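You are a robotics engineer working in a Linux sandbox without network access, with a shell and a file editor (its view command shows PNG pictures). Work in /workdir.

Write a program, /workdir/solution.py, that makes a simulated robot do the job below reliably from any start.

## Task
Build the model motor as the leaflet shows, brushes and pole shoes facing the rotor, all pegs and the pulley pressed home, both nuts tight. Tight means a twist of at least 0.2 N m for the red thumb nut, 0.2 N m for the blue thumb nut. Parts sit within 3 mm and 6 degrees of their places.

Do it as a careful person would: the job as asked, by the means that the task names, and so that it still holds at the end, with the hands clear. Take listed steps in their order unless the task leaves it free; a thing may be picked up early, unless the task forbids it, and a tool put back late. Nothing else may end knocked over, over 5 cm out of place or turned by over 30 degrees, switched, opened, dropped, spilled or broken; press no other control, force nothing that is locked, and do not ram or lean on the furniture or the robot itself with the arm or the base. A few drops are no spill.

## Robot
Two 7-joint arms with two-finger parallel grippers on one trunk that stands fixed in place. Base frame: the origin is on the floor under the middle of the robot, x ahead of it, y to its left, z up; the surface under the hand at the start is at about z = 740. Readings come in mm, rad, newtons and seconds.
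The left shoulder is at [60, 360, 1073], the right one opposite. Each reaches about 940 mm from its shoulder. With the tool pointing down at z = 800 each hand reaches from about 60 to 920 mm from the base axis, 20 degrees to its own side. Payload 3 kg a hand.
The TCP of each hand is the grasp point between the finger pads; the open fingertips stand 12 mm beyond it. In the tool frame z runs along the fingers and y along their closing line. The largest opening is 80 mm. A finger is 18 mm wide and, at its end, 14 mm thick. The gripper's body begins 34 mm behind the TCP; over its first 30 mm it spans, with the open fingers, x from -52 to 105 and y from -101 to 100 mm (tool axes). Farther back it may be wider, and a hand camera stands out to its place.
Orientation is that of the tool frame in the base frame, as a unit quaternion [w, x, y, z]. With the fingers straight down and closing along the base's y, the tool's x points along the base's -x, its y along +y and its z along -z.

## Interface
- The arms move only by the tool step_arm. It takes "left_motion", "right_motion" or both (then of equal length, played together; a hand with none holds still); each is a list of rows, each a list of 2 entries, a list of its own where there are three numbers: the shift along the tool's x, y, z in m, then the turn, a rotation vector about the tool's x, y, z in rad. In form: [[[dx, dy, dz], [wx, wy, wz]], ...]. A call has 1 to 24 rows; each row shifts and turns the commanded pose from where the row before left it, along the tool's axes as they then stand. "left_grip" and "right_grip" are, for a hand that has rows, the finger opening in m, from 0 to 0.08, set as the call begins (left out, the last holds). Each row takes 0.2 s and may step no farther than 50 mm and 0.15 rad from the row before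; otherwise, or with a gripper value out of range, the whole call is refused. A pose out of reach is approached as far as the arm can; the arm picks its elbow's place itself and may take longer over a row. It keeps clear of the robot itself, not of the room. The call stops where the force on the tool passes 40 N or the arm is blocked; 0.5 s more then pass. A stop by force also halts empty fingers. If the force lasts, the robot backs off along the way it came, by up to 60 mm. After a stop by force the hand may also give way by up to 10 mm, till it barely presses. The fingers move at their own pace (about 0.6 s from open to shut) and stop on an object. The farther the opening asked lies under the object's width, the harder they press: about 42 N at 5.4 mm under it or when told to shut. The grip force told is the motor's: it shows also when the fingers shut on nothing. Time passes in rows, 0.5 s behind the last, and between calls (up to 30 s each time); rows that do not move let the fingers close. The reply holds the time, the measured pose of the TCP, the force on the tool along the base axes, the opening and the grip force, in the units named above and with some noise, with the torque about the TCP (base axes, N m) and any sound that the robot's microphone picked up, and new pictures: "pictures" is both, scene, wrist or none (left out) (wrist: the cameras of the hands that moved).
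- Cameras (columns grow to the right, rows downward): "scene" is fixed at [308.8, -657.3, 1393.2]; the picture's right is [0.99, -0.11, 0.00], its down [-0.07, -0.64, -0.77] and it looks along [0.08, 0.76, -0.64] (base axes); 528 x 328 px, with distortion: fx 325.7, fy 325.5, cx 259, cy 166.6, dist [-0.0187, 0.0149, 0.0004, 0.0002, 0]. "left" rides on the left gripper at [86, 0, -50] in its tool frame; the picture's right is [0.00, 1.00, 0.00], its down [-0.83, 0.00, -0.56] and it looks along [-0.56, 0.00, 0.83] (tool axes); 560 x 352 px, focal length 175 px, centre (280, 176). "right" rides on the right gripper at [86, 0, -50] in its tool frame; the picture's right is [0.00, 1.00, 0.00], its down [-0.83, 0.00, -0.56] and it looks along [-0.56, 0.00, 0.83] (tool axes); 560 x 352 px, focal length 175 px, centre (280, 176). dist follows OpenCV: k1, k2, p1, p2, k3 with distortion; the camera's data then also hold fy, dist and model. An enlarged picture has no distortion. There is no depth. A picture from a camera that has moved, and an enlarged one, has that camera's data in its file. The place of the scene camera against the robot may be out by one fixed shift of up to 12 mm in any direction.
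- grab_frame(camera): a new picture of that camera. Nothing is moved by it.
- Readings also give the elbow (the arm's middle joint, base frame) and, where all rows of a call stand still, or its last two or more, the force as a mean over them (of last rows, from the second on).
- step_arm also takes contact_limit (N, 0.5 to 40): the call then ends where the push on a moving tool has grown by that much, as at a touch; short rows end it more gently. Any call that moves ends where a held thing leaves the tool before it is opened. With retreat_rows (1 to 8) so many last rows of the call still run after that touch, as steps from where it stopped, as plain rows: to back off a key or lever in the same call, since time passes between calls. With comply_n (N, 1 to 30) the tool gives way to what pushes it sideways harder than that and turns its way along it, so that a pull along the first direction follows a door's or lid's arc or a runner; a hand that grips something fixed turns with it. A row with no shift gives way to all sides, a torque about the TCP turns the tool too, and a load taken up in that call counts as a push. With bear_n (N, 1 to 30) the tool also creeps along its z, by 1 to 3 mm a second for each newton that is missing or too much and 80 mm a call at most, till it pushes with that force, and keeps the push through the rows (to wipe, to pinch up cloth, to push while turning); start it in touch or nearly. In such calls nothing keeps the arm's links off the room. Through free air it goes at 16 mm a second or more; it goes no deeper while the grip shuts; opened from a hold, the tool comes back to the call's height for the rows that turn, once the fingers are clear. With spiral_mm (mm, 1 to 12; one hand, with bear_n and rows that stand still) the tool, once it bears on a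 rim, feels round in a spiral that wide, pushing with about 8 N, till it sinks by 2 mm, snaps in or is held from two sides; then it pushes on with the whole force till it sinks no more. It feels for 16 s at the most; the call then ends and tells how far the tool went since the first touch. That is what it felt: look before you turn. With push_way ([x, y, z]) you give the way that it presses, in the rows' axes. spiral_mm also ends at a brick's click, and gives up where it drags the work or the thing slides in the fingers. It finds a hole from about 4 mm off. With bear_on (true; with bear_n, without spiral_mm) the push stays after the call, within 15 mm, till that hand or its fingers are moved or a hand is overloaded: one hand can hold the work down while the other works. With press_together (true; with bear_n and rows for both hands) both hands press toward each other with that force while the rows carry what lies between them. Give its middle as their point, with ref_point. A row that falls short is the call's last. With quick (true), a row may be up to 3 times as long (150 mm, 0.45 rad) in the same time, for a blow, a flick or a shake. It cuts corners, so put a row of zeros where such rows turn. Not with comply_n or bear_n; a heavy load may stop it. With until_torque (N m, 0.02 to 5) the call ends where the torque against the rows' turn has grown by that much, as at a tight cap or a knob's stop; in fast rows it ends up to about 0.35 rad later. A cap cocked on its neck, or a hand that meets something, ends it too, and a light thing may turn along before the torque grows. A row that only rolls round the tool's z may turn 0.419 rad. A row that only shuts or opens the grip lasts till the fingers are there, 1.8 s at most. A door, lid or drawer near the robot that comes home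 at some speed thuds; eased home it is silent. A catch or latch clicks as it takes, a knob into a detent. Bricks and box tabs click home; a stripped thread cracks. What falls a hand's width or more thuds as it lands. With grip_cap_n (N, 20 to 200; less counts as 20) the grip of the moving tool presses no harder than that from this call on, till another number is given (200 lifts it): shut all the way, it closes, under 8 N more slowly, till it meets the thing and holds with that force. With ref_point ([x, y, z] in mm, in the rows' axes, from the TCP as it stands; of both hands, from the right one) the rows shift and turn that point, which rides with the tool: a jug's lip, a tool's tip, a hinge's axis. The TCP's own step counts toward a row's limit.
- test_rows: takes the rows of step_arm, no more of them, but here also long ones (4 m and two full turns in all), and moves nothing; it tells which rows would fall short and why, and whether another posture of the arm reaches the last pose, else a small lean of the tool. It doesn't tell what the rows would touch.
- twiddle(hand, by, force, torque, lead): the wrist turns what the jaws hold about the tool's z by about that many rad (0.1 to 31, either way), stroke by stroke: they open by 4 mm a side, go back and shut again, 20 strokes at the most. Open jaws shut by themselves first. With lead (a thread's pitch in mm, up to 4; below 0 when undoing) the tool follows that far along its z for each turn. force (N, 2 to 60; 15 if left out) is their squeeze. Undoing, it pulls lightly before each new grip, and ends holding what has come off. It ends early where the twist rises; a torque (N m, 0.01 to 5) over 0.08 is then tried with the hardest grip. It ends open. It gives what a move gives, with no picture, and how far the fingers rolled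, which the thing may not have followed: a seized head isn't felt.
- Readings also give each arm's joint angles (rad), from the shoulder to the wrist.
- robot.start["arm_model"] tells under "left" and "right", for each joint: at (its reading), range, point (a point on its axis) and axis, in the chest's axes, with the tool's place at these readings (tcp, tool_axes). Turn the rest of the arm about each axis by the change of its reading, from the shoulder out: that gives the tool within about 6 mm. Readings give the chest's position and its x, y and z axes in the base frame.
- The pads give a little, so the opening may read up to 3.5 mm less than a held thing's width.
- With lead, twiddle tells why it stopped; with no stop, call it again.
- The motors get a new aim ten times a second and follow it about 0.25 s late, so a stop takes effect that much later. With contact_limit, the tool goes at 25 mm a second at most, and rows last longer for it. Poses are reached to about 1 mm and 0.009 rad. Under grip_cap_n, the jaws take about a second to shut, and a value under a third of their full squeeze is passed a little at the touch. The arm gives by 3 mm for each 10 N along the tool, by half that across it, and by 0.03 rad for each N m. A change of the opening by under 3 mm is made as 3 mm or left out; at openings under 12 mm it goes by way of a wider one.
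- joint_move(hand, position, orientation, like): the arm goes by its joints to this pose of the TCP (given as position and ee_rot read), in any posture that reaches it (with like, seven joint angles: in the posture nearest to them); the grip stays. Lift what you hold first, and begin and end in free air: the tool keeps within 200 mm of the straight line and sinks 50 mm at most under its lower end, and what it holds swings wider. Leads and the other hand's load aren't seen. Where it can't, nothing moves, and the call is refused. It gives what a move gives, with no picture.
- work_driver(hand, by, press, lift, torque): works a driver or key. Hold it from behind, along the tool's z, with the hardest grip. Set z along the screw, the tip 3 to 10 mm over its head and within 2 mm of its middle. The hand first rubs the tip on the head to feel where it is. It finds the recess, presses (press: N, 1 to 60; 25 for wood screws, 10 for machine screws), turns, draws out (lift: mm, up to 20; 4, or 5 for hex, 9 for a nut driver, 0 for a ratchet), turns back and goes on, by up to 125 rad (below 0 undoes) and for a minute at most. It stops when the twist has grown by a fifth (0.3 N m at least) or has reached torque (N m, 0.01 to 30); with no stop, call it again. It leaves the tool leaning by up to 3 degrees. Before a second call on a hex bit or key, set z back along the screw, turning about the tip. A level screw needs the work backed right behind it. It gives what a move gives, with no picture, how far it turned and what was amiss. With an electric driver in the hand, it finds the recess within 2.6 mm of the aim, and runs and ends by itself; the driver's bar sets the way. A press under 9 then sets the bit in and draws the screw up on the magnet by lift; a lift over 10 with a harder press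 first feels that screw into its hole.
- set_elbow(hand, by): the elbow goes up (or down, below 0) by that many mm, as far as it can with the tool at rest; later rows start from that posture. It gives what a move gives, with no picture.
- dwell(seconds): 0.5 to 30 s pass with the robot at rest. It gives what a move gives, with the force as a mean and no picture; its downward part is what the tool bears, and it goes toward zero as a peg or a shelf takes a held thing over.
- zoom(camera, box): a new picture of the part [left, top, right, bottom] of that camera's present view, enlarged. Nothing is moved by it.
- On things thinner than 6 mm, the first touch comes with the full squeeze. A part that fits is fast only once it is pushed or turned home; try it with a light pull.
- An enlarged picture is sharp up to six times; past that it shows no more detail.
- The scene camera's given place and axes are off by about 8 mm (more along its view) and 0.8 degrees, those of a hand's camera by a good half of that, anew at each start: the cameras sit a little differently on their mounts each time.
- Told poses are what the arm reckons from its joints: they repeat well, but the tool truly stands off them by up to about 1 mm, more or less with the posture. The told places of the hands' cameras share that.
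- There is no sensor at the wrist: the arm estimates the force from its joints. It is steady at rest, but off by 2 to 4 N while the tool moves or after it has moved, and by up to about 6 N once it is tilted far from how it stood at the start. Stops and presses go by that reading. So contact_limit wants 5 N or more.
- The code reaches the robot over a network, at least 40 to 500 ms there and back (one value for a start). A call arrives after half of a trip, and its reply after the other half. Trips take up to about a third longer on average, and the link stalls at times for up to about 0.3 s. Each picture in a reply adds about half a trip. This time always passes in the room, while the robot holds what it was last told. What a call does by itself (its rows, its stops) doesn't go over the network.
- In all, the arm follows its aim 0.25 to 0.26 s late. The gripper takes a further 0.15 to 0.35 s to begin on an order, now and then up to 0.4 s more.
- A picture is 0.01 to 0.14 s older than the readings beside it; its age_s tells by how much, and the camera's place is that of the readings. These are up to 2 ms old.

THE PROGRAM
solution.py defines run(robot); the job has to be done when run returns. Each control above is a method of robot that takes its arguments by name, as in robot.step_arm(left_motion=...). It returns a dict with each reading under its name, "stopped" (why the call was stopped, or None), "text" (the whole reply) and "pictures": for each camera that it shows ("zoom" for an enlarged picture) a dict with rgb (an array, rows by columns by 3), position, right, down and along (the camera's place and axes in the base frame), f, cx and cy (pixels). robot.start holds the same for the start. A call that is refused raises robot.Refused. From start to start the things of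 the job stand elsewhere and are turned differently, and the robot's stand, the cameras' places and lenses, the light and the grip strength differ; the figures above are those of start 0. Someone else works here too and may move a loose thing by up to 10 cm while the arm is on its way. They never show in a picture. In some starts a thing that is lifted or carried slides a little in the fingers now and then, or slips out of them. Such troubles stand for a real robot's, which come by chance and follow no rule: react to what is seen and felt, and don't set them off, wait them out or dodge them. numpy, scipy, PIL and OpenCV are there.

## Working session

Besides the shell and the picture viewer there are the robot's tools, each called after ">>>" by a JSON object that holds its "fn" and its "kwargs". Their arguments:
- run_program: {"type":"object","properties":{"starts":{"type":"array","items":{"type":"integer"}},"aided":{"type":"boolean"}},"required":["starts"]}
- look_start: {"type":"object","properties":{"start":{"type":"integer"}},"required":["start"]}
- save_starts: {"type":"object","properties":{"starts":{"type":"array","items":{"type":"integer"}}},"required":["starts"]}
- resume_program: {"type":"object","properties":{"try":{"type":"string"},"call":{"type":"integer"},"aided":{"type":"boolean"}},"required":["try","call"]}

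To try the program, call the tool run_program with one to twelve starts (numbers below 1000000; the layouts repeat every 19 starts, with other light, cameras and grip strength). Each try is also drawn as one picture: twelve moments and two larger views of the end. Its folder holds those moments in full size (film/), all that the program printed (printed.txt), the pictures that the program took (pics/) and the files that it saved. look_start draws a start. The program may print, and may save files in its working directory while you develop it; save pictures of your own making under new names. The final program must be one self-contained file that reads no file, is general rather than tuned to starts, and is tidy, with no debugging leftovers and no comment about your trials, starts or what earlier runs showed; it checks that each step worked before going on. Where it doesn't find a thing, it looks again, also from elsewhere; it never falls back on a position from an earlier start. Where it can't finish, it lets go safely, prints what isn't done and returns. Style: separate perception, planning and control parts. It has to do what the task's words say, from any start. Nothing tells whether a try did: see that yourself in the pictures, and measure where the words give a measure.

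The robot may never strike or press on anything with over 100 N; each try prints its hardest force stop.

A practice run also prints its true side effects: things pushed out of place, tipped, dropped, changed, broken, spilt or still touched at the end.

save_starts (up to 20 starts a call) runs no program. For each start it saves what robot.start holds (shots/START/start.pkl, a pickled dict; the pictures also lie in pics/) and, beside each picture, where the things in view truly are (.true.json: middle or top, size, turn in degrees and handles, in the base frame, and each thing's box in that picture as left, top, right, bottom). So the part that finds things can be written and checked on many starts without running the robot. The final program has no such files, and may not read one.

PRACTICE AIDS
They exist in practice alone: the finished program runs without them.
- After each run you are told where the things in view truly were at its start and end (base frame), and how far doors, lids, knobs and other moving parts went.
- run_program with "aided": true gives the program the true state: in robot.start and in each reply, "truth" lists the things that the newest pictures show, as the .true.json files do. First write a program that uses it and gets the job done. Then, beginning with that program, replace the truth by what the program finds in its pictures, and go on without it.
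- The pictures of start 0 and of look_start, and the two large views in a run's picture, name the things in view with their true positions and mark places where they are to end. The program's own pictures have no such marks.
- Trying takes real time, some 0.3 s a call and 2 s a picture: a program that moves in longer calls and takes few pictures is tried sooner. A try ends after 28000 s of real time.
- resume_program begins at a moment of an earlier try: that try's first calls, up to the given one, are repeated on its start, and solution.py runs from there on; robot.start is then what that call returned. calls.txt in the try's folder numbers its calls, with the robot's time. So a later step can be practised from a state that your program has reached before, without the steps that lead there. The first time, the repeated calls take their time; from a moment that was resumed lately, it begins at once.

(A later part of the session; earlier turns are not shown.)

```bash
cd /workdir; wc -l src/*.py; ls runs | tail -15; ls runs/034_start42 | head -100
```

```text
   241 src/a_geometry.py
   285 src/b_kit.py
   220 src/c_vision.py
   306 src/d_search.py
    89 src/e_kinematics.py
   616 src/f_planner.py
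   173 src/g_arm.py
   116 src/h_mover.py
   325 src/i_lookout.py
   274 src/j_fitter.py
   147 src/k_job.py
  2792 total
032_start38
032_start39
032_start40
032_start41
033_start40
034_start42
034_start43
034_start44
034_start45
034_start46
034_start47
034_start48
034_start49
034_start50
034_start53
calls.txt
ck0.pkl
ck1.pkl
ck10.pkl
ck11.pkl
ck12.pkl
ck13.pkl
ck14.pkl
ck2.pkl
ck3.pkl
ck4.pkl
ck5.pkl
ck6.pkl
ck7.pkl
ck8.pkl
ck9.pkl
ck_end.pkl
ck_s.pkl
film
film.png
log.txt
none113.pkl
none368.pkl
none442.pkl
none465.pkl
none549.pkl
none92.pkl
pics
printed.txt
solution.py
v0096_look.jpg
v0099_look.jpg
v0105_load.jpg
v0113_look.jpg
v0117_look.jpg
v0120_look.jpg
v0126_load.jpg
v0134_look.jpg
v0138_look.jpg
v0141_look.jpg
v0147_look.jpg
v0152_look.jpg
v0155_look.jpg
v0161_load.jpg
v0168_load.jpg
v0172_look.jpg
v0175_look.jpg
v0181_load.jpg
v0186_load.jpg
v0187_motor.jpg
v0190_load.jpg
v0191_motor.jpg
v0199_seat.jpg
v0203_look.jpg
v0206_look.jpg
v0294_look.jpg
v0297_look.jpg
v0303_load.jpg
v0307_load.jpg
v0311_look.jpg
v0314_look.jpg
v0320_load.jpg
v0324_load.jpg
v0325_motor.jpg
v0328_load.jpg
v0329_motor.jpg
v0337_seat.jpg
v0343_look.jpg
v0346_look.jpg
v0352_load.jpg
v0356_load.jpg
v0357_motor.jpg
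v0360_load.jpg
v0361_motor.jpg
v0368_seat.jpg
v0374_look.jpg
v0377_look.jpg
v0383_load.jpg
v0391_look.jpg
v0397_look.jpg
v0400_look.jpg
v0406_load.jpg
v0411_load.jpg
v0415_look.jpg
v0418_look.jpg
v0424_load.jpg
v0428_load.jpg
v0429_motor.jpg
v0432_load.jpg
v0433_motor.jpg
v0442_seat.jpg
v0448_look.jpg
v0451_look.jpg
v0457_load.jpg
v0465_look.jpg
v0469_look.jpg
v0472_look.jpg
v0478_load.jpg
v0485_look.jpg
v0491_look.jpg
```

```bash
cd /workdir; cat src/i_lookout.py
```

```text
# ======================================================================================
# Perception with the arms: surveys of the table and close looks
# ======================================================================================

SURVEY_HEIGHT = TABLE + 380
SURVEY_SPOTS = [(660, 480), (430, 480), (430, 160), (660, 160)]
BASE_AREA = ((300, 750), (-400, 400))
LEAFLET_AREA = ((520, 950), (-400, 400))
DOUBTFUL = 0.3


def area_around(point, reach):
    return (point[0] - reach, point[0] + reach), (point[1] - reach, point[1] + reach)


def looking_at(point, distance, yaw, tilt=0.0):
    """The tool pose whose camera has a point in the middle of its picture."""
    attitude = turn("z", yaw) @ turn("y", tilt) @ DOWN
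    camera = attitude @ NOMINAL_MOUNT
    return pose(point - distance * camera[:3, 2] - camera[:3, 3]) @ attitude


def looking_down_from(eye):
    """The tool pose for a wide view of the table under a point."""
    attitude = turn("y", 21) @ DOWN
    return pose(eye - carry(attitude, NOMINAL_MOUNT[:3, 3])) @ attitude


class Lookout:
    """Keeps the scene true to what the hand cameras show."""

    def __init__(self, scene, mover):
        self.scene, self.mover, self.planner = scene, mover, mover.planner
        self.rounds = 0

    def panoramas_from(self, arm, eyes):
        """Wide views from those of the points that the arm gets to, if need be drawn in towards its shoulder."""
        views = []
        for eye in eyes:
            inward = unit((arm.kinematics.points[0] - eye) * (1, 1, 0))
            if self.mover.visit(arm, [looking_down_from(eye + step * inward) for step in (0, 40, 80, 130, -50)]):
                views.append(arm.panorama())
        return views

    def panoramas(self):
        """Views of the whole table, as (arm, view); every round takes them from other places."""
        offset = np.array([(0, 0, 0), (-35, -70, -30), (25, 60, 0), (-60, 30, -50)][self.rounds % 4])
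        self.rounds += 1
        taken = []
        for side in ("left", "right"):
            arm = self.mover.take_turn(side)
            eyes = [offset + (x, SIGN[side] * y, SURVEY_HEIGHT) for x, y in SURVEY_SPOTS]
            taken += [(arm, view) for view in self.panoramas_from(arm, eyes)]
        return taken

    def first_survey(self):
        """Finds the leaflet and the base, measures the cameras on the base, and finds everything else."""
        scene, mistaken = self.scene, []
        for _ in range(3):
            taken = self.panoramas()
            views = [view for _, view in taken]
            self.find_leaflet(views)
            belief, frame = max((find(scene.base, [view], BASE_AREA, scene.bodies() + mistaken) for view in views), key=first)
            if belief < 0.15:
                continue
            scene.base.frame = frame
            if not self.calibrate(self.mover.arms["left"], taken):
                mistaken = [] if mistaken else [scene.base.body]
            elif self.calibrate(self.mover.arms["right"], taken):
                self.find_leaflet(views)
                return self.search(views, self.job_area())
            scene.base.frame = None
        raise Trouble("the base was not found")

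    def job_area(self):
        x, y, _ = self.scene.base.middle if self.scene.base.frame is not None else self.scene.base.last_seen
        return (x - 290, x + 280), (y - 520, y + 520)

    def find_leaflet(self, views):
        foot = Thing("leaflet", leaflet_foot_shape(), [(Z, 5.2)], [np.eye(4)])
        foot.headings = (-40, 40)
        finds = [find(foot, [view], LEAFLET_AREA, []) for view in views if view.camera[0, 3] > 550]
        frames = [fit_pose(foot.shape, views, frame @ shift(y=k * LEAFLET_PANEL), (4, 4, 0.1, 0.1, 0.1, 1))
                  for belief, frame in sorted(finds, key=first)[-3:] if belief > 0.1 for k in range(-2, 3)]
        if frames:
            frame = max(frames, key=lambda place: edge_support(foot.shape, views, place, (), 1.2)[0])
            self.scene.fixtures = [Thing("leaflet", leaflet_shape(), [], [], frame)]

    def calibrate(self, arm, taken):
        """Measures how the camera sits on the hand from several views of the base. True if they agree."""
        base = self.scene.base
        self.mover.take_turn(arm.side)
        views = []
        for yaw, tilt, distance in ((0, 0, 330), (0, 34, 220), (-90, 0, 180), (0, 0, 150), (45, 0, 180)):
            if self.mover.visit(arm, [looking_at(base.frame[:3, 3], distance, SIGN[arm.side] * yaw * (1 + share) / 2,
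                                                 share * tilt) for share in (1, 0.7, 0.4, 0)]):
                half = arm.picture_size / 2 / min(6, distance / 75)
                views.append(arm.picture([*(arm.picture_size / 2 - half), *(arm.picture_size / 2 + half)]))
        if len(views) < 3:
            return False
        wide = [view for by, view in taken if by is arm]
        support, mount, frame = max((fit_mount(base.shape, views, views_onto(base.middle, wide), base.frame @ other, arm.mount)
                                     for other in BASE_LOOK_ALIKES), key=first)
        if support < 0.3:
            return False
        arm.mount, base.frame = mount, frame
        for view in wide:
            view.camera = view.tool @ mount
        return True

    def held(self):
        return [arm.load.part for arm in self.mover.arms.values() if arm.load]

    def search(self, views, area):
        """Looks for the things whose places are not known, the large ones first; unsure finds get a closer look."""
        scene = self.scene
        if scene.base.frame is None:
            self.search_motor(views, area)
        parts = sorted((part for part in scene.parts if not part.mounted), key=lambda part: -part.shape.radius)
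        missing = [thing for thing in scene.holders + parts if thing.frame is None]
        for thing in missing:
            belief, frame = find(thing, views, area, scene.bodies())
            if belief > SURE:
                self.accept(thing, frame)
        for thing in [thing for thing in missing if thing.frame is None]:
            mistaken = []
            while thing.frame is None and len(mistaken) < 2:
                belief, frame = find(thing, views, area, scene.bodies() + mistaken)
                if belief < DOUBTFUL:
                    break
                mistaken.append((thing.shape, frame))
                frame = self.confirm(thing, frame) if belief < SURE else frame
                if frame is not None:
                    self.accept(thing, frame)

    def confirm(self, thing, frame):
        """Looks at a supposed find from two sides; gives its better pose, or None if it is not there."""
        shape, others, views = thing.shape, self.scene.bodies(), []
        middle = carry(frame, shape.middle)
        arm = self.mover.free_arm(middle)
        for yaw in (-35, 35):
            if self.mover.visit(arm, [looking_at(middle, distance + shape.radius, yaw * share, tilt)
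                                      for distance in (150, 210) for share in (1, 0.5) for tilt in (15, 0)]):
                views.append(arm.picture_of(carry(frame, shape.corners), 15))
        if not views:
            return None
        frame = fit_pose(shape, views, frame, (3, 3, 3, 5, 5, 5), (4, 3, 2, 1.2, 0.8), others)
        sound = edge_support(shape, views, frame, others)[0] > 0.45 and overlap(shape, frame, others) < 4
        return out_of_table(shape, frame) if sound else None

    def reconsider(self, part):
        """Takes a fresh look at a part's surroundings, and a close one at the part."""
        self.look_around(part.middle)
        frame = None if part.frame is None else self.confirm(part, part.frame)
        if frame is not None:
            part.frame = frame

    def search_motor(self, views, area):
        scene = self.scene
        belief, frame = find(scene.motor(), views, area, [thing.body for thing in scene.things(*scene.mounted())])
        if belief > DOUBTFUL:
            scene.move_base(frame)

    def accept(self, thing, frame):
        """Notes a find; the rotor and the pulley come on rests of their own."""
        thing.frame = frame
        rests = {"rotor": rotor_rest_shape, "pulley": pulley_rest_shape}
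        if thing.name in rests and thing.corners[:, 2].min() > TABLE + 2.5 and abs(frame[2, 0]) < 0.2:
            name = f"{thing.name} rest"
            others = [fixture for fixture in self.scene.fixtures if fixture.name != name]
            level = frame_from(frame[:3, 3], np.cross(UP, frame[:3, 0]), UP)
            self.scene.fixtures = others + [Thing(name, rests[thing.name](), [], [], level)]

    def review(self, views):
        """Refits what the views show well, and forgets the places of things that have gone from there."""
        scene = self.scene
        for thing in [scene.motor(), *scene.holders, *scene.loose(*self.held())]:
            is_motor = thing.name == "motor"
            seeing = views_onto(thing.middle, views) if thing.frame is not None else []
            others = scene.bodies(*([scene.base, *scene.mounted()] if is_motor else [thing]))
            if not seeing or edge_support(thing.shape, seeing, thing.frame, others)[1] < 1.5 * min(thing.shape.radius, 50):
                continue
            spread = (2, 2, 0.2, 0.2, 0.2, 2) if thing.lies_at_rest() else (2, 2, 2, 3, 3, 3)
            frame = fit_pose(thing.shape, seeing, thing.frame, spread, (3, 2, 1.2), others)
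            if edge_support(thing.shape, seeing, frame, others, 1.2)[0] < 0.4:
                (scene.forget_motor if is_motor else thing.forget)()
            elif is_motor:
                scene.move_base(frame)
            else:
                thing.frame = out_of_table(thing.shape, frame)

    def look_around(self, point):
        """Takes a fresh look at the surroundings of a point."""
        arm = self.mover.free_arm(point)
        x, y = np.clip(point[0], 400, 640), SIGN[arm.side] * max(SIGN[arm.side] * point[1], -130)
        views = self.panoramas_from(arm, [np.array([x + dx, y + dy, SURVEY_HEIGHT - 40])
                                          for dx, dy in ((-25, 90), (25, -90))])
        if not views:
            return
        self.review(views)
        self.search(views, area_around(point, 200))

    def look_everywhere(self):
        views = [view for _, view in self.panoramas()]
        self.review(views)
        self.search(views, self.job_area())

    def locate(self, thing):
        """Makes sure that the places of a thing and of the motor are known."""
        both = thing, self.scene.base
        for sought in both:
            if sought.frame is None and sought.last_seen is not None:
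                self.look_around(sought.last_seen)
            if sought.frame is None:
                self.look_everywhere()
        for sought in both:
            if sought.frame is None:
                raise Trouble(f"the {sought.name} was not found")

    def close_look(self, arm, part, views, spread=None):
        """Adds a close picture of a part to the views and refits it. True if the part is where it was thought."""
        views.append(arm.picture_of(part.corners))
        if spread is None:
            spread = (2, 2, 0.4, 0.5, 0.5, 3) if part.lies_at_rest() else (2, 2, 2, 4, 4, 4)
        others = self.scene.bodies(part)
        frame = fit_pose(part.shape, views, part.frame, spread, others=others)
        if edge_support(part.shape, views[-1:], frame, others)[0] < DOUBTFUL:
            return False
        part.frame = frame
        return True

    def check_load(self, arm):
        """Measures how a part sits in the jaws. True if that is not as it was thought."""
        load, part = arm.load, arm.load.part
        in_tool = inverse(load.grasp.tool)
        pivot = carry(in_tool, load.grasp.contact)
        others = self.scene.bodies(part)

        def fitted(play, start=(0, 0, 0)):
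            return fit_in_jaws(part.shape, view, others, in_tool, pivot, play, start)

        view = arm.picture_of(part.corners, 5)
        (support, found), (freely, slid) = fitted((0.3, 0.7)), fitted((3, 6))
        if max(support, freely) < 0.5:
            view = arm.picture_of(part.corners, 25)
            (support, found), (freely, slid) = fitted((0.3, 0.7)), fitted((3, 6))
            for angles in ((0, -10, 10, -20, 20), range(30, 340, 15)):
                starts = itertools.product((-6, 0, 6), (-6, 0, 6, 12), angles if max(support, freely) < 0.5 else ())
                freely, slid = max([(freely, slid)] + [fitted((3, 6), start) for start in starts], key=first)
        load.in_doubt = max(support, freely) < 0.33
        distance, angle = gap(pose(-pivot) @ slid @ inverse(found) @ pose(pivot), np.eye(4))
        has_slid = freely > 1.15 * support + 0.02 and (distance > 1.2 or angle > 1.5)
        in_tool = slid if has_slid else found
        reversed_ = part.name == "pulley" and not bore_is_as_thought(view, view.tool @ in_tool)
        tool = inverse(in_tool @ turn("z", 180 * reversed_))
        if not load.in_doubt:
            load.grasp = Grasp(tool, load.grasp.width, carry(tool, pivot), load.grasp.cost)
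            part.frame = arm.tool @ inverse(tool)
        return has_slid or reversed_ or load.in_doubt

    def refit_motor(self, views):
        """Fits the motor to close views; more widely, and to the last alone, if it has been shoved. True if it fits."""
        scene = self.scene
        motor, others = scene.motor(), scene.bodies(scene.base, *scene.mounted())

        def fitted(some, start, spread, reaches):
            level = frame_from((*start[:2, 3], TABLE + BASE_HEIGHT), start[:3, 1] * (1, 1, 0), UP)
            frame = fit_pose(motor.shape, some, level, spread, reaches, others)
            return edge_support(motor.shape, views[-1:], frame, others)[0], frame

        support, frame = fitted(views, motor.frame, (1.5, 1.5, 0.4, 0.1, 0.1, 0.5), (2.5, 2, 1.2, 0.8, 0.6))
        if support < 0.5:
            shoved = max((fitted(views[-1:], motor.frame @ shift(*offset), (4, 4, 0.4, 0.1, 0.1, 2), (4, 3, 2, 1.2, 0.8))
                          for offset in ((0, 0), (-5, 0), (5, 0), (-10, 0), (0, -5), (0, 5))), key=first)
            support, frame = shoved if shoved[0] > support + 0.1 else (support, frame)
        if support > DOUBTFUL:
            scene.move_base(frame)
        return support > DOUBTFUL

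    def check_motor(self, arm, part, views):
        """Adds a picture of a part's seat to the views and refits the motor. True if it is about where it was thought."""
        seat = carry(self.scene.seat_of(part), part.shape.corners)
        views.append(arm.picture_of(seat[seat[:, 2] < seat[:, 2].min() + 35], 40))
        return self.refit_motor(views)

    def measure_seating(self, arm, part):
        """How far a part that was let go stands proud of its seat, or None if it is not there."""
        scene = self.scene
        view = arm.picture_of(part.corners, 16)
        if not self.refit_motor([view, arm.picture_of(scene.base.corners)]):
            return None
        seat, others = scene.seat_of(part), scene.bodies(part)

        def standing(out):
            return seat @ pose(-out * part.way)

        def fitted(out, play):
            def in_camera(values, _):
                return inverse(view.camera) @ standing(out + values[0]) @ pose(values[1:])

            values = align(part.shape, [view], in_camera, (2, play, play, play), (2, 1.2, 0.8, 0.6), others)
            frame = standing(out + values[0]) @ pose(values[1:])
            return edge_support(part.shape, [view], frame, others)[0], out + values[0]

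        for play in (0.15, 0.8):
            support, proud = max(fitted(out, play) for out in np.arange(0, part.travel + 2, 2.5))
            if support > DOUBTFUL:
                part.frame = standing(proud)
                return proud
        return None

    def check_seating(self, arm, part):
        """As measure_seating, but looks again from elsewhere before it gives None."""
        proud = self.measure_seating(arm, part)
        if proud is None:
            self.look_around(self.scene.base.middle)
            self.locate(self.scene.base)
        for yaw in (0, 80, -80, 160):
            middle = carry(self.scene.seat_of(part), part.shape.middle)
            if proud is None and self.mover.visit(arm := self.mover.free_arm(middle), [
                    looking_at(middle, distance + part.shape.radius, yaw) for distance in (150, 190)]):
                proud = self.measure_seating(arm, part)
        return proud
```

```bash
cd /workdir; cat src/j_fitter.py
```

```text
# ======================================================================================
# Control: picking parts up, passing them on and bringing them home
# ======================================================================================

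TOUCH = 7.0
HOVER = 6.0
PITCH = 1.0
TIGHTENING = 0.35
TIGHT = 0.23


class Fitter:
    """The skills that handle one part."""

    def __init__(self, scene, mover, lookout):
        self.scene, self.mover, self.planner, self.lookout = scene, mover, mover.planner, lookout

    def close_on(self, arm, part, grasp):
        """Shuts the jaws and checks by their width that they have the part."""
        arm.set_opening(0)
        if not -4.5 < arm.width - grasp.width < 1.5:
            arm.set_opening(max(grasp.opening, arm.width + JAW_PLAY))
            arm.glide(arm.aim @ shift(z=-45), stride=15)
            return False
        tool = inverse(part.frame) @ arm.tool
        tool = tool @ shift(y=(inverse(tool) @ grasp.tool)[1, 3])
        arm.load = Load(part, Grasp(tool, grasp.width, grasp.contact, grasp.cost), arm.width)
        return True

    def let_go(self, arm, back=45.0):
        opening, arm.load = arm.load.grasp.opening, None
        arm.set_opening(opening)
        arm.glide(arm.aim @ shift(z=-15), arm.aim @ shift(z=-back), stride=12)

    @staticmethod
    def lose_sight_of(thing, why):
        thing.forget()
        return Trouble(f"the {thing.name} {why}")

    def approach(self, part, stop, opening):
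        """Brings a hand to 40 mm short of a grasp, looking at the part twice on the way."""
        arm, views, in_part = self.mover.take_turn(stop.side), [], inverse(part.frame) @ stop.tool
        self.mover.travel(arm, stop.tool @ shift(z=-85), stop.joints, opening)
        if not self.lookout.close_look(arm, part, views):
            raise self.lose_sight_of(part, "is not where it was seen")
        self.mover.expect_free(arm, arm.glide(part.frame @ in_part @ shift(z=-40), stride=20))
        if not self.lookout.close_look(arm, part, views):
            raise self.lose_sight_of(part, "has moved")
        return arm

    @staticmethod
    def reach_in(arm, tool, opening=None):
        """Feels its way to a grasp; draws back and gives False if something is in the way."""
        start = arm.aim
        arm.glide(tool @ shift(z=-16), tool, stride=5, opening=opening, contact_limit=TOUCH)
        if gap(arm.tool, tool)[0] > 3:
            arm.glide(start, stride=15)
            return False
        return True

    def grip(self, part, stop):
        grasp, skew = stop.grasp, inverse(part.frame) @ stop.frame
        arm = self.approach(part, stop, grasp.opening + gap(skew, np.eye(4))[1] / 4)
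        part.frame = part.frame @ skew
        tool = part.frame @ grasp.tool
        tool = shift(z=max(TABLE + 1.2 - lowest_points(hand_boxes(grasp.opening), tool).min(), 0)) @ tool
        if not self.reach_in(arm, tool) or not self.close_on(arm, part, grasp):
            self.planner.shun(arm.side, tool)
            raise self.lose_sight_of(part, "could not be gripped as planned")
        return arm

    def pick(self, part, stop):
        arm = self.grip(part, stop)
        start = arm.aim
        if arm.glide(shift(z=12) @ start, stride=4, contact_limit=16)["stopped"]:
            arm.glide(start, stride=4, contact_limit=16)
            self.let_go(arm)
            raise self.lose_sight_of(part, "is caught on something")
        self.mover.expect_free(arm, arm.glide(shift(z=45) @ start, stride=10))
        self.lookout.check_load(arm)
        return arm

    def drag(self, part, stop, end):
        """Slides a part over the table under the fingertips."""
        change = end @ inverse(stop.tool)
        arm = self.approach(part, stop, stop.grasp.width)
        tool = part.frame @ stop.grasp.tool
        arm.glide(shift(z=8) @ tool, shift(z=-4) @ tool, stride=4, contact_limit=TOUCH)
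        arm.bear(-UP, 10, 2)
        arm.glide(change @ arm.aim, stride=6, bear_n=10)
        arm.glide(shift(z=50) @ arm.aim, stride=15)
        part.frame = change @ part.frame
        if not self.lookout.close_look(arm, part, []):
            part.forget()

    def hand_over(self, giver, giving, taking):
        part, taker, grasp, views = giver.load.part, giver.other, taking.grasp, []
        self.mover.travel(giver, giving.tool, giving.joints)
        if self.lookout.check_load(giver):
            return giver
        self.mover.travel(taker, part.frame @ grasp.tool @ shift(z=-70), taking.joints, grasp.opening)
        offset = np.eye(4)
        for back in (35, 0):
            held = part.frame
            part.frame = offset @ held
            if not self.lookout.close_look(taker, part, views, (1.5, 1.5, 1.5, 0.7, 0.7, 0.7)):
                taker.glide(taker.aim @ shift(z=-40), stride=20)
                raise Trouble(f"the {taker.side} hand does not see the {part.name}")
            seen, offset = part.frame, part.frame @ inverse(held)
            taker.glide(seen @ grasp.tool @ shift(z=-back), stride=5, contact_limit=TOUCH)
        part.frame = seen
        if gap(taker.tool, seen @ grasp.tool)[0] > 3:
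            taker.glide(taker.aim @ shift(z=-60), stride=15)
            raise Trouble(f"the {taker.side} hand could not reach the {part.name}")
        if not self.close_on(taker, part, grasp):
            raise Trouble(f"the {taker.side} hand did not grip the {part.name}")
        self.let_go(giver, 60)
        self.lookout.check_load(taker)
        return taker

    def lay_down(self, arm):
        """Lays the held part on a free spot."""
        part = arm.load.part
        stop = self.planner.laying(part, arm.side, arm.load.grasp)
        if stop is None:
            raise Trouble(f"there is no place for the {part.name}")
        self.mover.take_turn(arm.side)
        self.mover.travel(arm, shift(z=70) @ stop.tool, stop.joints)
        self.set_down(arm, stop.tool)
        if not self.lookout.close_look(arm, part, []):
            part.forget()

    def set_down(self, arm, tool=None):
        """Lowers the held part till it touches, at the tool pose or else straight below, and lets go."""
        tool = shift(z=TABLE - arm.load.part.corners[:, 2].min()) @ arm.aim if tool is None else tool
        if not arm.glide(shift(z=15) @ tool, stride=5, contact_limit=TOUCH)["stopped"]:
            arm.glide(shift(z=-3) @ tool, stride=2.5, contact_limit=TOUCH)
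        self.let_go(arm)

    @contextlib.contextmanager
    def braced_for(self, part):
        """Has the other hand hold the motor while a part is pushed on sideways."""
        if not part.goes_on_sideways:
            yield
            return
        stop, post = self.planner.bracing(), self.scene.parts[0]
        arm = self.mover.arms[stop.side]
        self.mover.travel(arm, stop.tool @ shift(z=-50), stop.joints, stop.grasp.opening)
        if not self.lookout.check_motor(arm, post, []) or not self.reach_in(arm, self.planner.bracing().tool):
            raise Trouble("the motor cannot be held")
        try:
            arm.set_opening(0)
            if abs(arm.width - stop.grasp.width) > 4:
                raise Trouble("the motor was not gripped")
            yield
        finally:
            arm.set_opening(stop.grasp.opening + 6)
            arm.glide(arm.aim @ shift(z=-60), stride=15)

    def bring_home(self, arm, stop):
        """Brings the held part onto its seat and lets go. False if things have shifted and it needs a new plan."""
        part, scene, views = arm.load.part, self.scene, []
        twin = inverse(scene.seat_of(part)) @ stop.frame

        def tool_at(out):
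            return scene.seat_of(part) @ pose(-out * part.way) @ twin @ arm.load.grasp.tool

        def all_in_place():
            if self.lookout.check_load(arm):
                return False
            if self.lookout.check_motor(arm, part, views):
                return True
            arm.glide(shift(z=40) @ arm.aim, stride=15)
            raise Displaced("the motor is not where it was seen")

        hover, part.fast = part.travel + HOVER, False
        self.mover.take_turn(arm.side)
        self.mover.travel(arm, shift(z=40) @ tool_at(hover), stop.joints)
        if not all_in_place():
            return False
        with self.braced_for(part):
            arm.glide(shift(z=38) @ tool_at(hover), tool_at(hover), stride=5, contact_limit=TOUCH)
            if not all_in_place():
                return False
            if part.fit == "screwed":
                arm.glide(tool_at(hover - 2), tool_at(part.travel - 4), stride=1.5, contact_limit=TOUCH - 1)
            else:
                self.enter(arm, tool_at(hover - 2), tool_at(0))
            if not part.fast:
                self.finish(arm, tool_at(0))
            self.let_go(arm, 40)
        return True

    def enter(self, arm, start, home):
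        """Starts a part into its seat, feeling round for it if it stands on the rim."""
        part = arm.load.part
        way = self.scene.seat_of(part)[:3, :3] @ part.way
        pressed = part.fit == "pressed"

        def on_the_rim():
            entered = part.travel - (home[:3, 3] - arm.tool[:3, 3]) @ way
            return not part.fast and entered < (4.2 if part.goes_on_sideways else 3.0)

        arm.glide(start, pose((7 - part.travel) * way) @ home, stride=2, contact_limit=14 if pressed else TOUCH)
        if on_the_rim():
            arm.bear(way, 15 if pressed else 8, spiral_mm=4)
        if on_the_rim() and not arm.glide(start, stride=2, contact_limit=TOUCH + 2)["stopped"]:
            arm.glide(shift(z=30) @ start, stride=6)
            raise Trouble(f"the {part.name} does not go in")

    def finish(self, arm, home):
        """Takes a part that has entered the rest of the way, as its fit asks."""
        part = arm.load.part
        way = self.scene.seat_of(part)[:3, :3] @ part.way
        home = pose(((home[:3, 3] - arm.aim[:3, 3]) @ way) * way) @ arm.aim
        if part.fit == "loose":
            arm.glide(pose(3 * way) @ home, stride=2.5, contact_limit=TOUCH + 2)
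        elif part.fit == "pressed":
            self.press(arm, home, way)
        else:
            self.screw(arm, home, way)

    @staticmethod
    def press(arm, home, way):
        """Presses ever harder till the part snaps home; the arm's own spring turns overshoot into force."""
        part = arm.load.part
        for overshoot, stride in ((7, 1.5), (11, 1.5), (15, 1.5), (17, 4), (20, 6)):
            arm.glide(pose(overshoot * way) @ home, stride=stride)
            if part.fast:
                break
        else:
            part.presses += 1
            part.fast = part.presses >= 3
        arm.glide(pose(((arm.tool[:3, 3] - home[:3, 3]) @ way) * way) @ home, stride=3)

    def screw(self, arm, home, way):
        """Runs a nut down its stud till it bears the twist."""
        part = arm.load.part
        arm.bear(way, 5)
        for lead in (PITCH, 0.01, 0.01, 0.01, 0.01):
            reply = arm.call("twiddle", hand=arm.side, by=31, force=15, torque=TIGHTENING, lead=lead)
            arm.aim = arm.tool
            arm.glide(pose(home[:3, 3] + 1.5 * way, arm.tool[:3, :3]), stride=1.5, contact_limit=TOUCH)
            part.fast = self.twist_borne(arm, way) > (TIGHT if "twist" in reply["text"] else TIGHT + 0.08)
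            if part.fast:
                return
            arm.glide(pose(home[:3, 3] - way, arm.tool[:3, :3]))

    @staticmethod
    def twist_borne(arm, way):
        """Grips a nut hard, turns it a little further, lets go, and gives the twist with which it resisted."""
        def twist_after(degrees):
            arm.glide(arm.aim @ turn("z", degrees))
            return -arm.moment @ way

        arm.set_opening(0)
        loaded = [twist_after(degrees) for degrees in (3, 2, 2)]
        arm.set_opening(arm.load.grasp.opening)
        return np.median(loaded) - np.mean([twist_after(0) for _ in range(3)])

    def finish_again(self, part):
        """Takes hold of a part that is not yet home on its seat, and finishes it."""
        out = self.scene.standing_out(part)
        part.frame = self.scene.seat_of(part) @ pose(-out * part.way)
        stop = self.planner.regripping(part)
        if stop is None:
            raise Trouble(f"no hand can get at the {part.name}")
        arm = self.grip(part, stop)
        with self.braced_for(part):
            self.finish(arm, self.scene.seat_of(part) @ stop.grasp.tool)
            self.let_go(arm, 40)
        return arm
```

```bash
cd /workdir; cat src/k_job.py; cat src/g_arm.py
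```

```text
# ======================================================================================
# The job
# ======================================================================================

ATTEMPTS = 8
HOME = 1.5
SKEWS = (-10, -5, 5, 10)


class Job:
    """Mounts the parts in the order of the leaflet."""

    def __init__(self, robot):
        self.scene = Scene()
        self.mover = Mover(robot, self.scene)
        self.planner = self.mover.planner
        self.lookout = Lookout(self.scene, self.mover)
        self.fitter = Fitter(self.scene, self.mover, self.lookout)

    def loaded_arm(self):
        return next((arm for arm in self.mover.arms.values() if arm.load), None)

    def put_aside(self, part, depth=3):
        """Lays a part elsewhere or, if no hand can take it where it lies, does something about that."""
        planner, fitter = self.planner, self.fitter
        other = planner.blocker(part, False) if depth else None
        if other is None:
            if stop := planner.lifting(part) or planner.lifting(part, SKEWS):
                return fitter.lay_down(fitter.pick(part, stop))
            if drag := planner.dragging(part):
                return fitter.drag(part, *drag)
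            other = depth and (planner.hindrance(part, planner.lifting) or planner.hindrance(part, planner.dragging))
        if not other:
            self.lookout.reconsider(part)
            raise Trouble(f"no hand can take the {part.name}")
        return self.put_aside(other, depth - 1)

    def get_ready(self, part=None):
        """Empties the hands of anything but the part, and makes sure of the base's place."""
        self.lookout.locate(self.scene.base)
        arm = self.loaded_arm()
        if arm and arm.load.part is not part:
            self.fitter.lay_down(arm)

    def clear_ground(self):
        """Moves the parts that the growing motor would shut in."""
        for part in self.scene.parts:
            for _ in range(6):
                try:
                    self.get_ready()
                    if part.last_seen is not None:
                        self.lookout.locate(part)
                    if part.frame is None or not self.planner.gets_shut_in(part):
                        break
                    self.put_aside(part)
                except Trouble as trouble:
                    print(trouble)

    def fetch(self, part):
        """Clears the way for a part and picks it up."""
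        for _ in range(5):
            self.lookout.locate(part)
            blocker = self.planner.blocker(part)
            stop = None if blocker else self.planner.picking(part)
            if stop:
                return self.fitter.pick(part, stop)
            self.put_aside(blocker or self.planner.hindrance(part, self.planner.picking) or part)
        raise Trouble(f"the way for the {part.name} is not clear")

    def deliver(self, arm):
        """Brings a held part home, by way of the other hand if need be."""
        part = arm.load.part
        for _ in range(7):
            if arm.load.in_doubt:
                break
            stop = self.planner.placing(part, arm.side, arm.load.grasp)
            stops = None if stop else self.planner.handover(part, arm.side, arm.load.grasp)
            if stop:
                if self.fitter.bring_home(arm, stop):
                    return arm
            elif stops:
                arm = self.fitter.hand_over(arm, *stops)
            else:
                break
        self.fitter.lay_down(arm)
        raise Trouble(f"the {part.name} has to be taken afresh")

    def attempt(self, part):
        """One go at a part from whatever state it is in. True if it is home."""
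        self.get_ready(part)
        arm = self.loaded_arm()
        if arm is None:
            self.lookout.locate(part)
        if arm is None and self.scene.standing_out(part) is not None:
            arm = self.fitter.finish_again(part)
        else:
            arm = self.deliver(arm or self.fetch(part))
        proud = self.lookout.check_seating(arm, part)
        if proud is None and self.scene.standing_out(part) is not None:
            part.forget()
        if proud is None:
            raise Trouble(f"the {part.name} is not on its seat")
        return proud < HOME if part.fit == "loose" else part.fast and proud < HOME + 1

    def mount(self, part):
        self.planner.shunned.clear()
        for _ in range(ATTEMPTS):
            try:
                part.mounted = self.attempt(part)
            except Displaced as trouble:
                print(trouble)
                self.scene.forget_motor()
            except Trouble as trouble:
                print(trouble)
            if part.mounted:
                return True
        return False

    def wind_up(self):
        """Leaves nothing in the hands, and takes them clear of the work."""
        for arm in self.mover.arms.values():
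            for step in (self.fitter.lay_down, self.fitter.set_down):
                with contextlib.suppress(Trouble):
                    if arm.load:
                        step(arm)
        for arm in self.mover.arms.values():
            with contextlib.suppress(Trouble):
                self.mover.park(arm)

    def run(self):
        try:
            self.lookout.first_survey()
            self.clear_ground()
            for part in self.scene.parts:
                if not part.mounted and not self.mount(part):
                    break
        except Trouble as trouble:
            print(trouble)
        self.wind_up()
        left_over = [part.name for part in self.scene.parts if not part.mounted]
        print("not done: " + ", ".join(left_over) if left_over else "the motor is built")


def run(robot):
    Job(robot).run()


# ======================================================================================
# Control: one arm, its gripper and its camera
# ======================================================================================

STILL = [[0.0, 0.0, 0.0], [0.0, 0.0, 0.0]]


class Trouble(Exception):
    """Something did not go as planned; the step in hand is to be tried afresh."""


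class Refusal(Trouble):
    """The arm has declined a move, and has not moved."""


class Displaced(Trouble):
    """The motor has to be looked for again."""


@dataclass
class Load:
    """A part in the jaws, the grasp as last measured, and the width at which they closed on it."""
    part: Part
    grasp: Grasp
    width: float
    in_doubt: bool = False


class Arm:
    """Moves one arm and keeps its latest readings."""

    def __init__(self, robot, side):
        self.robot, self.side = robot, side
        chest = pose(robot.start["chest position"], np.array(robot.start["chest axes"]).T)
        self.kinematics = Kinematics(robot.start["arm_model"][side], chest)
        self.picture_size = np.array(robot.start["pictures"][side]["rgb"].shape[1::-1], float)
        self.focal = robot.start["pictures"][side]["f"]
        self.mount = NOMINAL_MOUNT
        self.other = None
        self.load = None
        self.settled = False
        self.read(robot.start)
        self.aim = self.tool

    def read(self, reply):
        w, x, y, z = reply[f"{self.side}_ee_rot"]
        self.tool = pose(reply[f"{self.side}_position"], Rotation.from_quat([x, y, z, w]).as_matrix())
        self.joints = np.array(reply[f"{self.side}_joint angles"])
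        self.force = np.array(reply[f"{self.side}_contact_force"])
        self.moment = np.array(reply[f"{self.side}_moment"])
        self.width = reply[f"{self.side}_gripper_width"]
        if self.load:
            self.load.part.frame = self.tool @ inverse(self.load.grasp.tool)

    def call(self, control, **arguments):
        try:
            reply = getattr(self.robot, control)(**arguments)
        except self.robot.Refused as refusal:
            raise Refusal(f"the {self.side} arm refused a move: {refusal}") from None
        for arm in (self, self.other):
            arm.read(reply)
        if self.load and "snap" in reply["text"]:
            self.load.part.fast = True
        self.settled = control == "dwell"
        if reply["stopped"]:
            self.aim = self.tool
        return reply

    def check_grip(self):
        if self.load and self.width < min(self.load.width - 5, 6):
            part, self.load = self.load.part, None
            part.forget()
            raise Trouble(f"the {part.name} has slipped out of the {self.side} hand")

    def settle(self):
        """Comes to rest in free air; further moves are reckoned from where the tool then is."""
        if not self.settled:
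            self.call("dwell", seconds=0.5)
            self.aim = self.tool
            self.check_grip()

    def play(self, rows, opening=None, **options):
        """Plays rows in as many calls as they need, up to the first stop."""
        if opening is not None:
            options[f"{self.side}_grip"] = float(np.clip(opening, 0, 80)) / 1000
        for first in range(0, len(rows), 24):
            reply = self.call("step_arm", **{f"{self.side}_motion": rows[first:first + 24]}, **options)
            if reply["stopped"]:
                break
        return reply

    def glide(self, *targets, stride=40.0, opening=None, **options):
        """Straight moves through the targets, stride mm a row. Returns the reply."""
        rows, here, passed = [], self.aim, [self.aim]
        for target in targets:
            distance, angle = gap(here, target)
            count = int(max(distance / stride, np.radians(angle) / 0.13)) + 1
            path = [between(here, target, k / count) for k in range(count + 1)]
            for a, b in zip(path, path[1:]):
                step = inverse(a) @ b
                rows.append([(step[:3, 3] / 1000).tolist(), vector_of(step[:3, :3]).tolist()])
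            passed += [between(here, target, share) for share in np.linspace(0, 1, int(distance * 4) + 2)
                       if "contact_limit" in options]
            here = target
        self.aim = here
        reply = self.play(rows, opening, **options)
        if reply["stopped"] and "row's line" in reply["stopped"]:
            self.aim = min(passed, key=lambda place: gap(place, self.tool)[0])
        elif "bear_n" in options:
            self.aim = self.tool
        self.check_grip()
        return reply

    def bear(self, way, force, rows=3, **options):
        """Presses along a direction of the base frame for some still rows."""
        reply = self.play([STILL] * rows, bear_n=force, push_way=(way @ self.tool[:3, :3]).tolist(), **options)
        self.aim = self.tool
        self.check_grip()
        return reply

    def swing(self, target, joints):
        """A move by the joints, through free air."""
        x, y, z, w = Rotation.from_matrix(target[:3, :3]).as_quat()
        reply = self.call("joint_move", hand=self.side, position=target[:3, 3].tolist(),
                          orientation=[w, x, y, z], like=[float(q) for q in joints])
        self.aim = self.tool if reply["stopped"] else target
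        self.check_grip()
        return reply

    def set_opening(self, opening, **options):
        return self.play([STILL], opening, **options)

    def enlarge(self, box_):
        self.settle()
        return self.robot.zoom(camera=self.side, box=[float(v) for v in box_])["pictures"]["zoom"]

    def viewpoint(self, picture):
        """The tool's pose, the camera's mount and what hides things, for a picture just taken."""
        axes = Rotation.from_matrix(np.column_stack([picture["right"], picture["down"], picture["along"]]))
        tool = pose(self.tool[:3, 3], axes.as_matrix() @ NOMINAL_MOUNT[:3, :3].T)
        hiders = [(hand_shape(round(self.width), False), tool), (hand_shape(round(self.other.width)), self.other.tool)]
        return tool, self.mount, hiders

    def picture(self, box_):
        """An enlarged picture of a part of the camera's view, as a View."""
        picture = self.enlarge(box_)
        return View(picture, *self.viewpoint(picture))

    def panorama(self):
        """Four enlarged pictures, brought to one exposure and joined."""
        self.settle()
        wide = self.robot.grab_frame(camera=self.side)["pictures"][self.side]["rgb"]
        pictures, tiles = [], []
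        for corner in ((0.5, 0), (1.5, 0), (0.5, 1), (1.5, 1)):
            box_ = np.array([corner, np.add(corner, 1)]) * self.picture_size / 3
            (left, top), (right, bottom) = np.rint(box_).astype(int)
            pictures.append(self.enlarge(box_.ravel()))
            gain = wide[top:bottom, left:right].mean() / pictures[-1]["rgb"].mean()
            tiles.append(np.clip(pictures[-1]["rgb"] * gain, 0, 255).astype(np.uint8))
        whole = {**pictures[0], "rgb": np.vstack([np.hstack(tiles[:2]), np.hstack(tiles[2:])])}
        return Panorama(whole, white_of(wide), *self.viewpoint(whole))

    def picture_of(self, points, margin=6.0):
        """The closest picture that takes in the points with margin mm around them."""
        seen = carry(inverse(self.tool @ self.mount), points)
        depth = np.maximum(seen[:, 2:], 20.0)
        pixels, slack = seen[:, :2] / depth * self.focal + self.picture_size / 2, margin * self.focal / depth
        low, high = (pixels - slack).min(axis=0), (pixels + slack).max(axis=0)
        size = self.picture_size * np.clip(((high - low) / self.picture_size).max(), 1 / 6, 1)
        corner = np.clip((low + high - size) / 2, 0, self.picture_size - size)
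        return self.picture([*corner, *(corner + size)])
```

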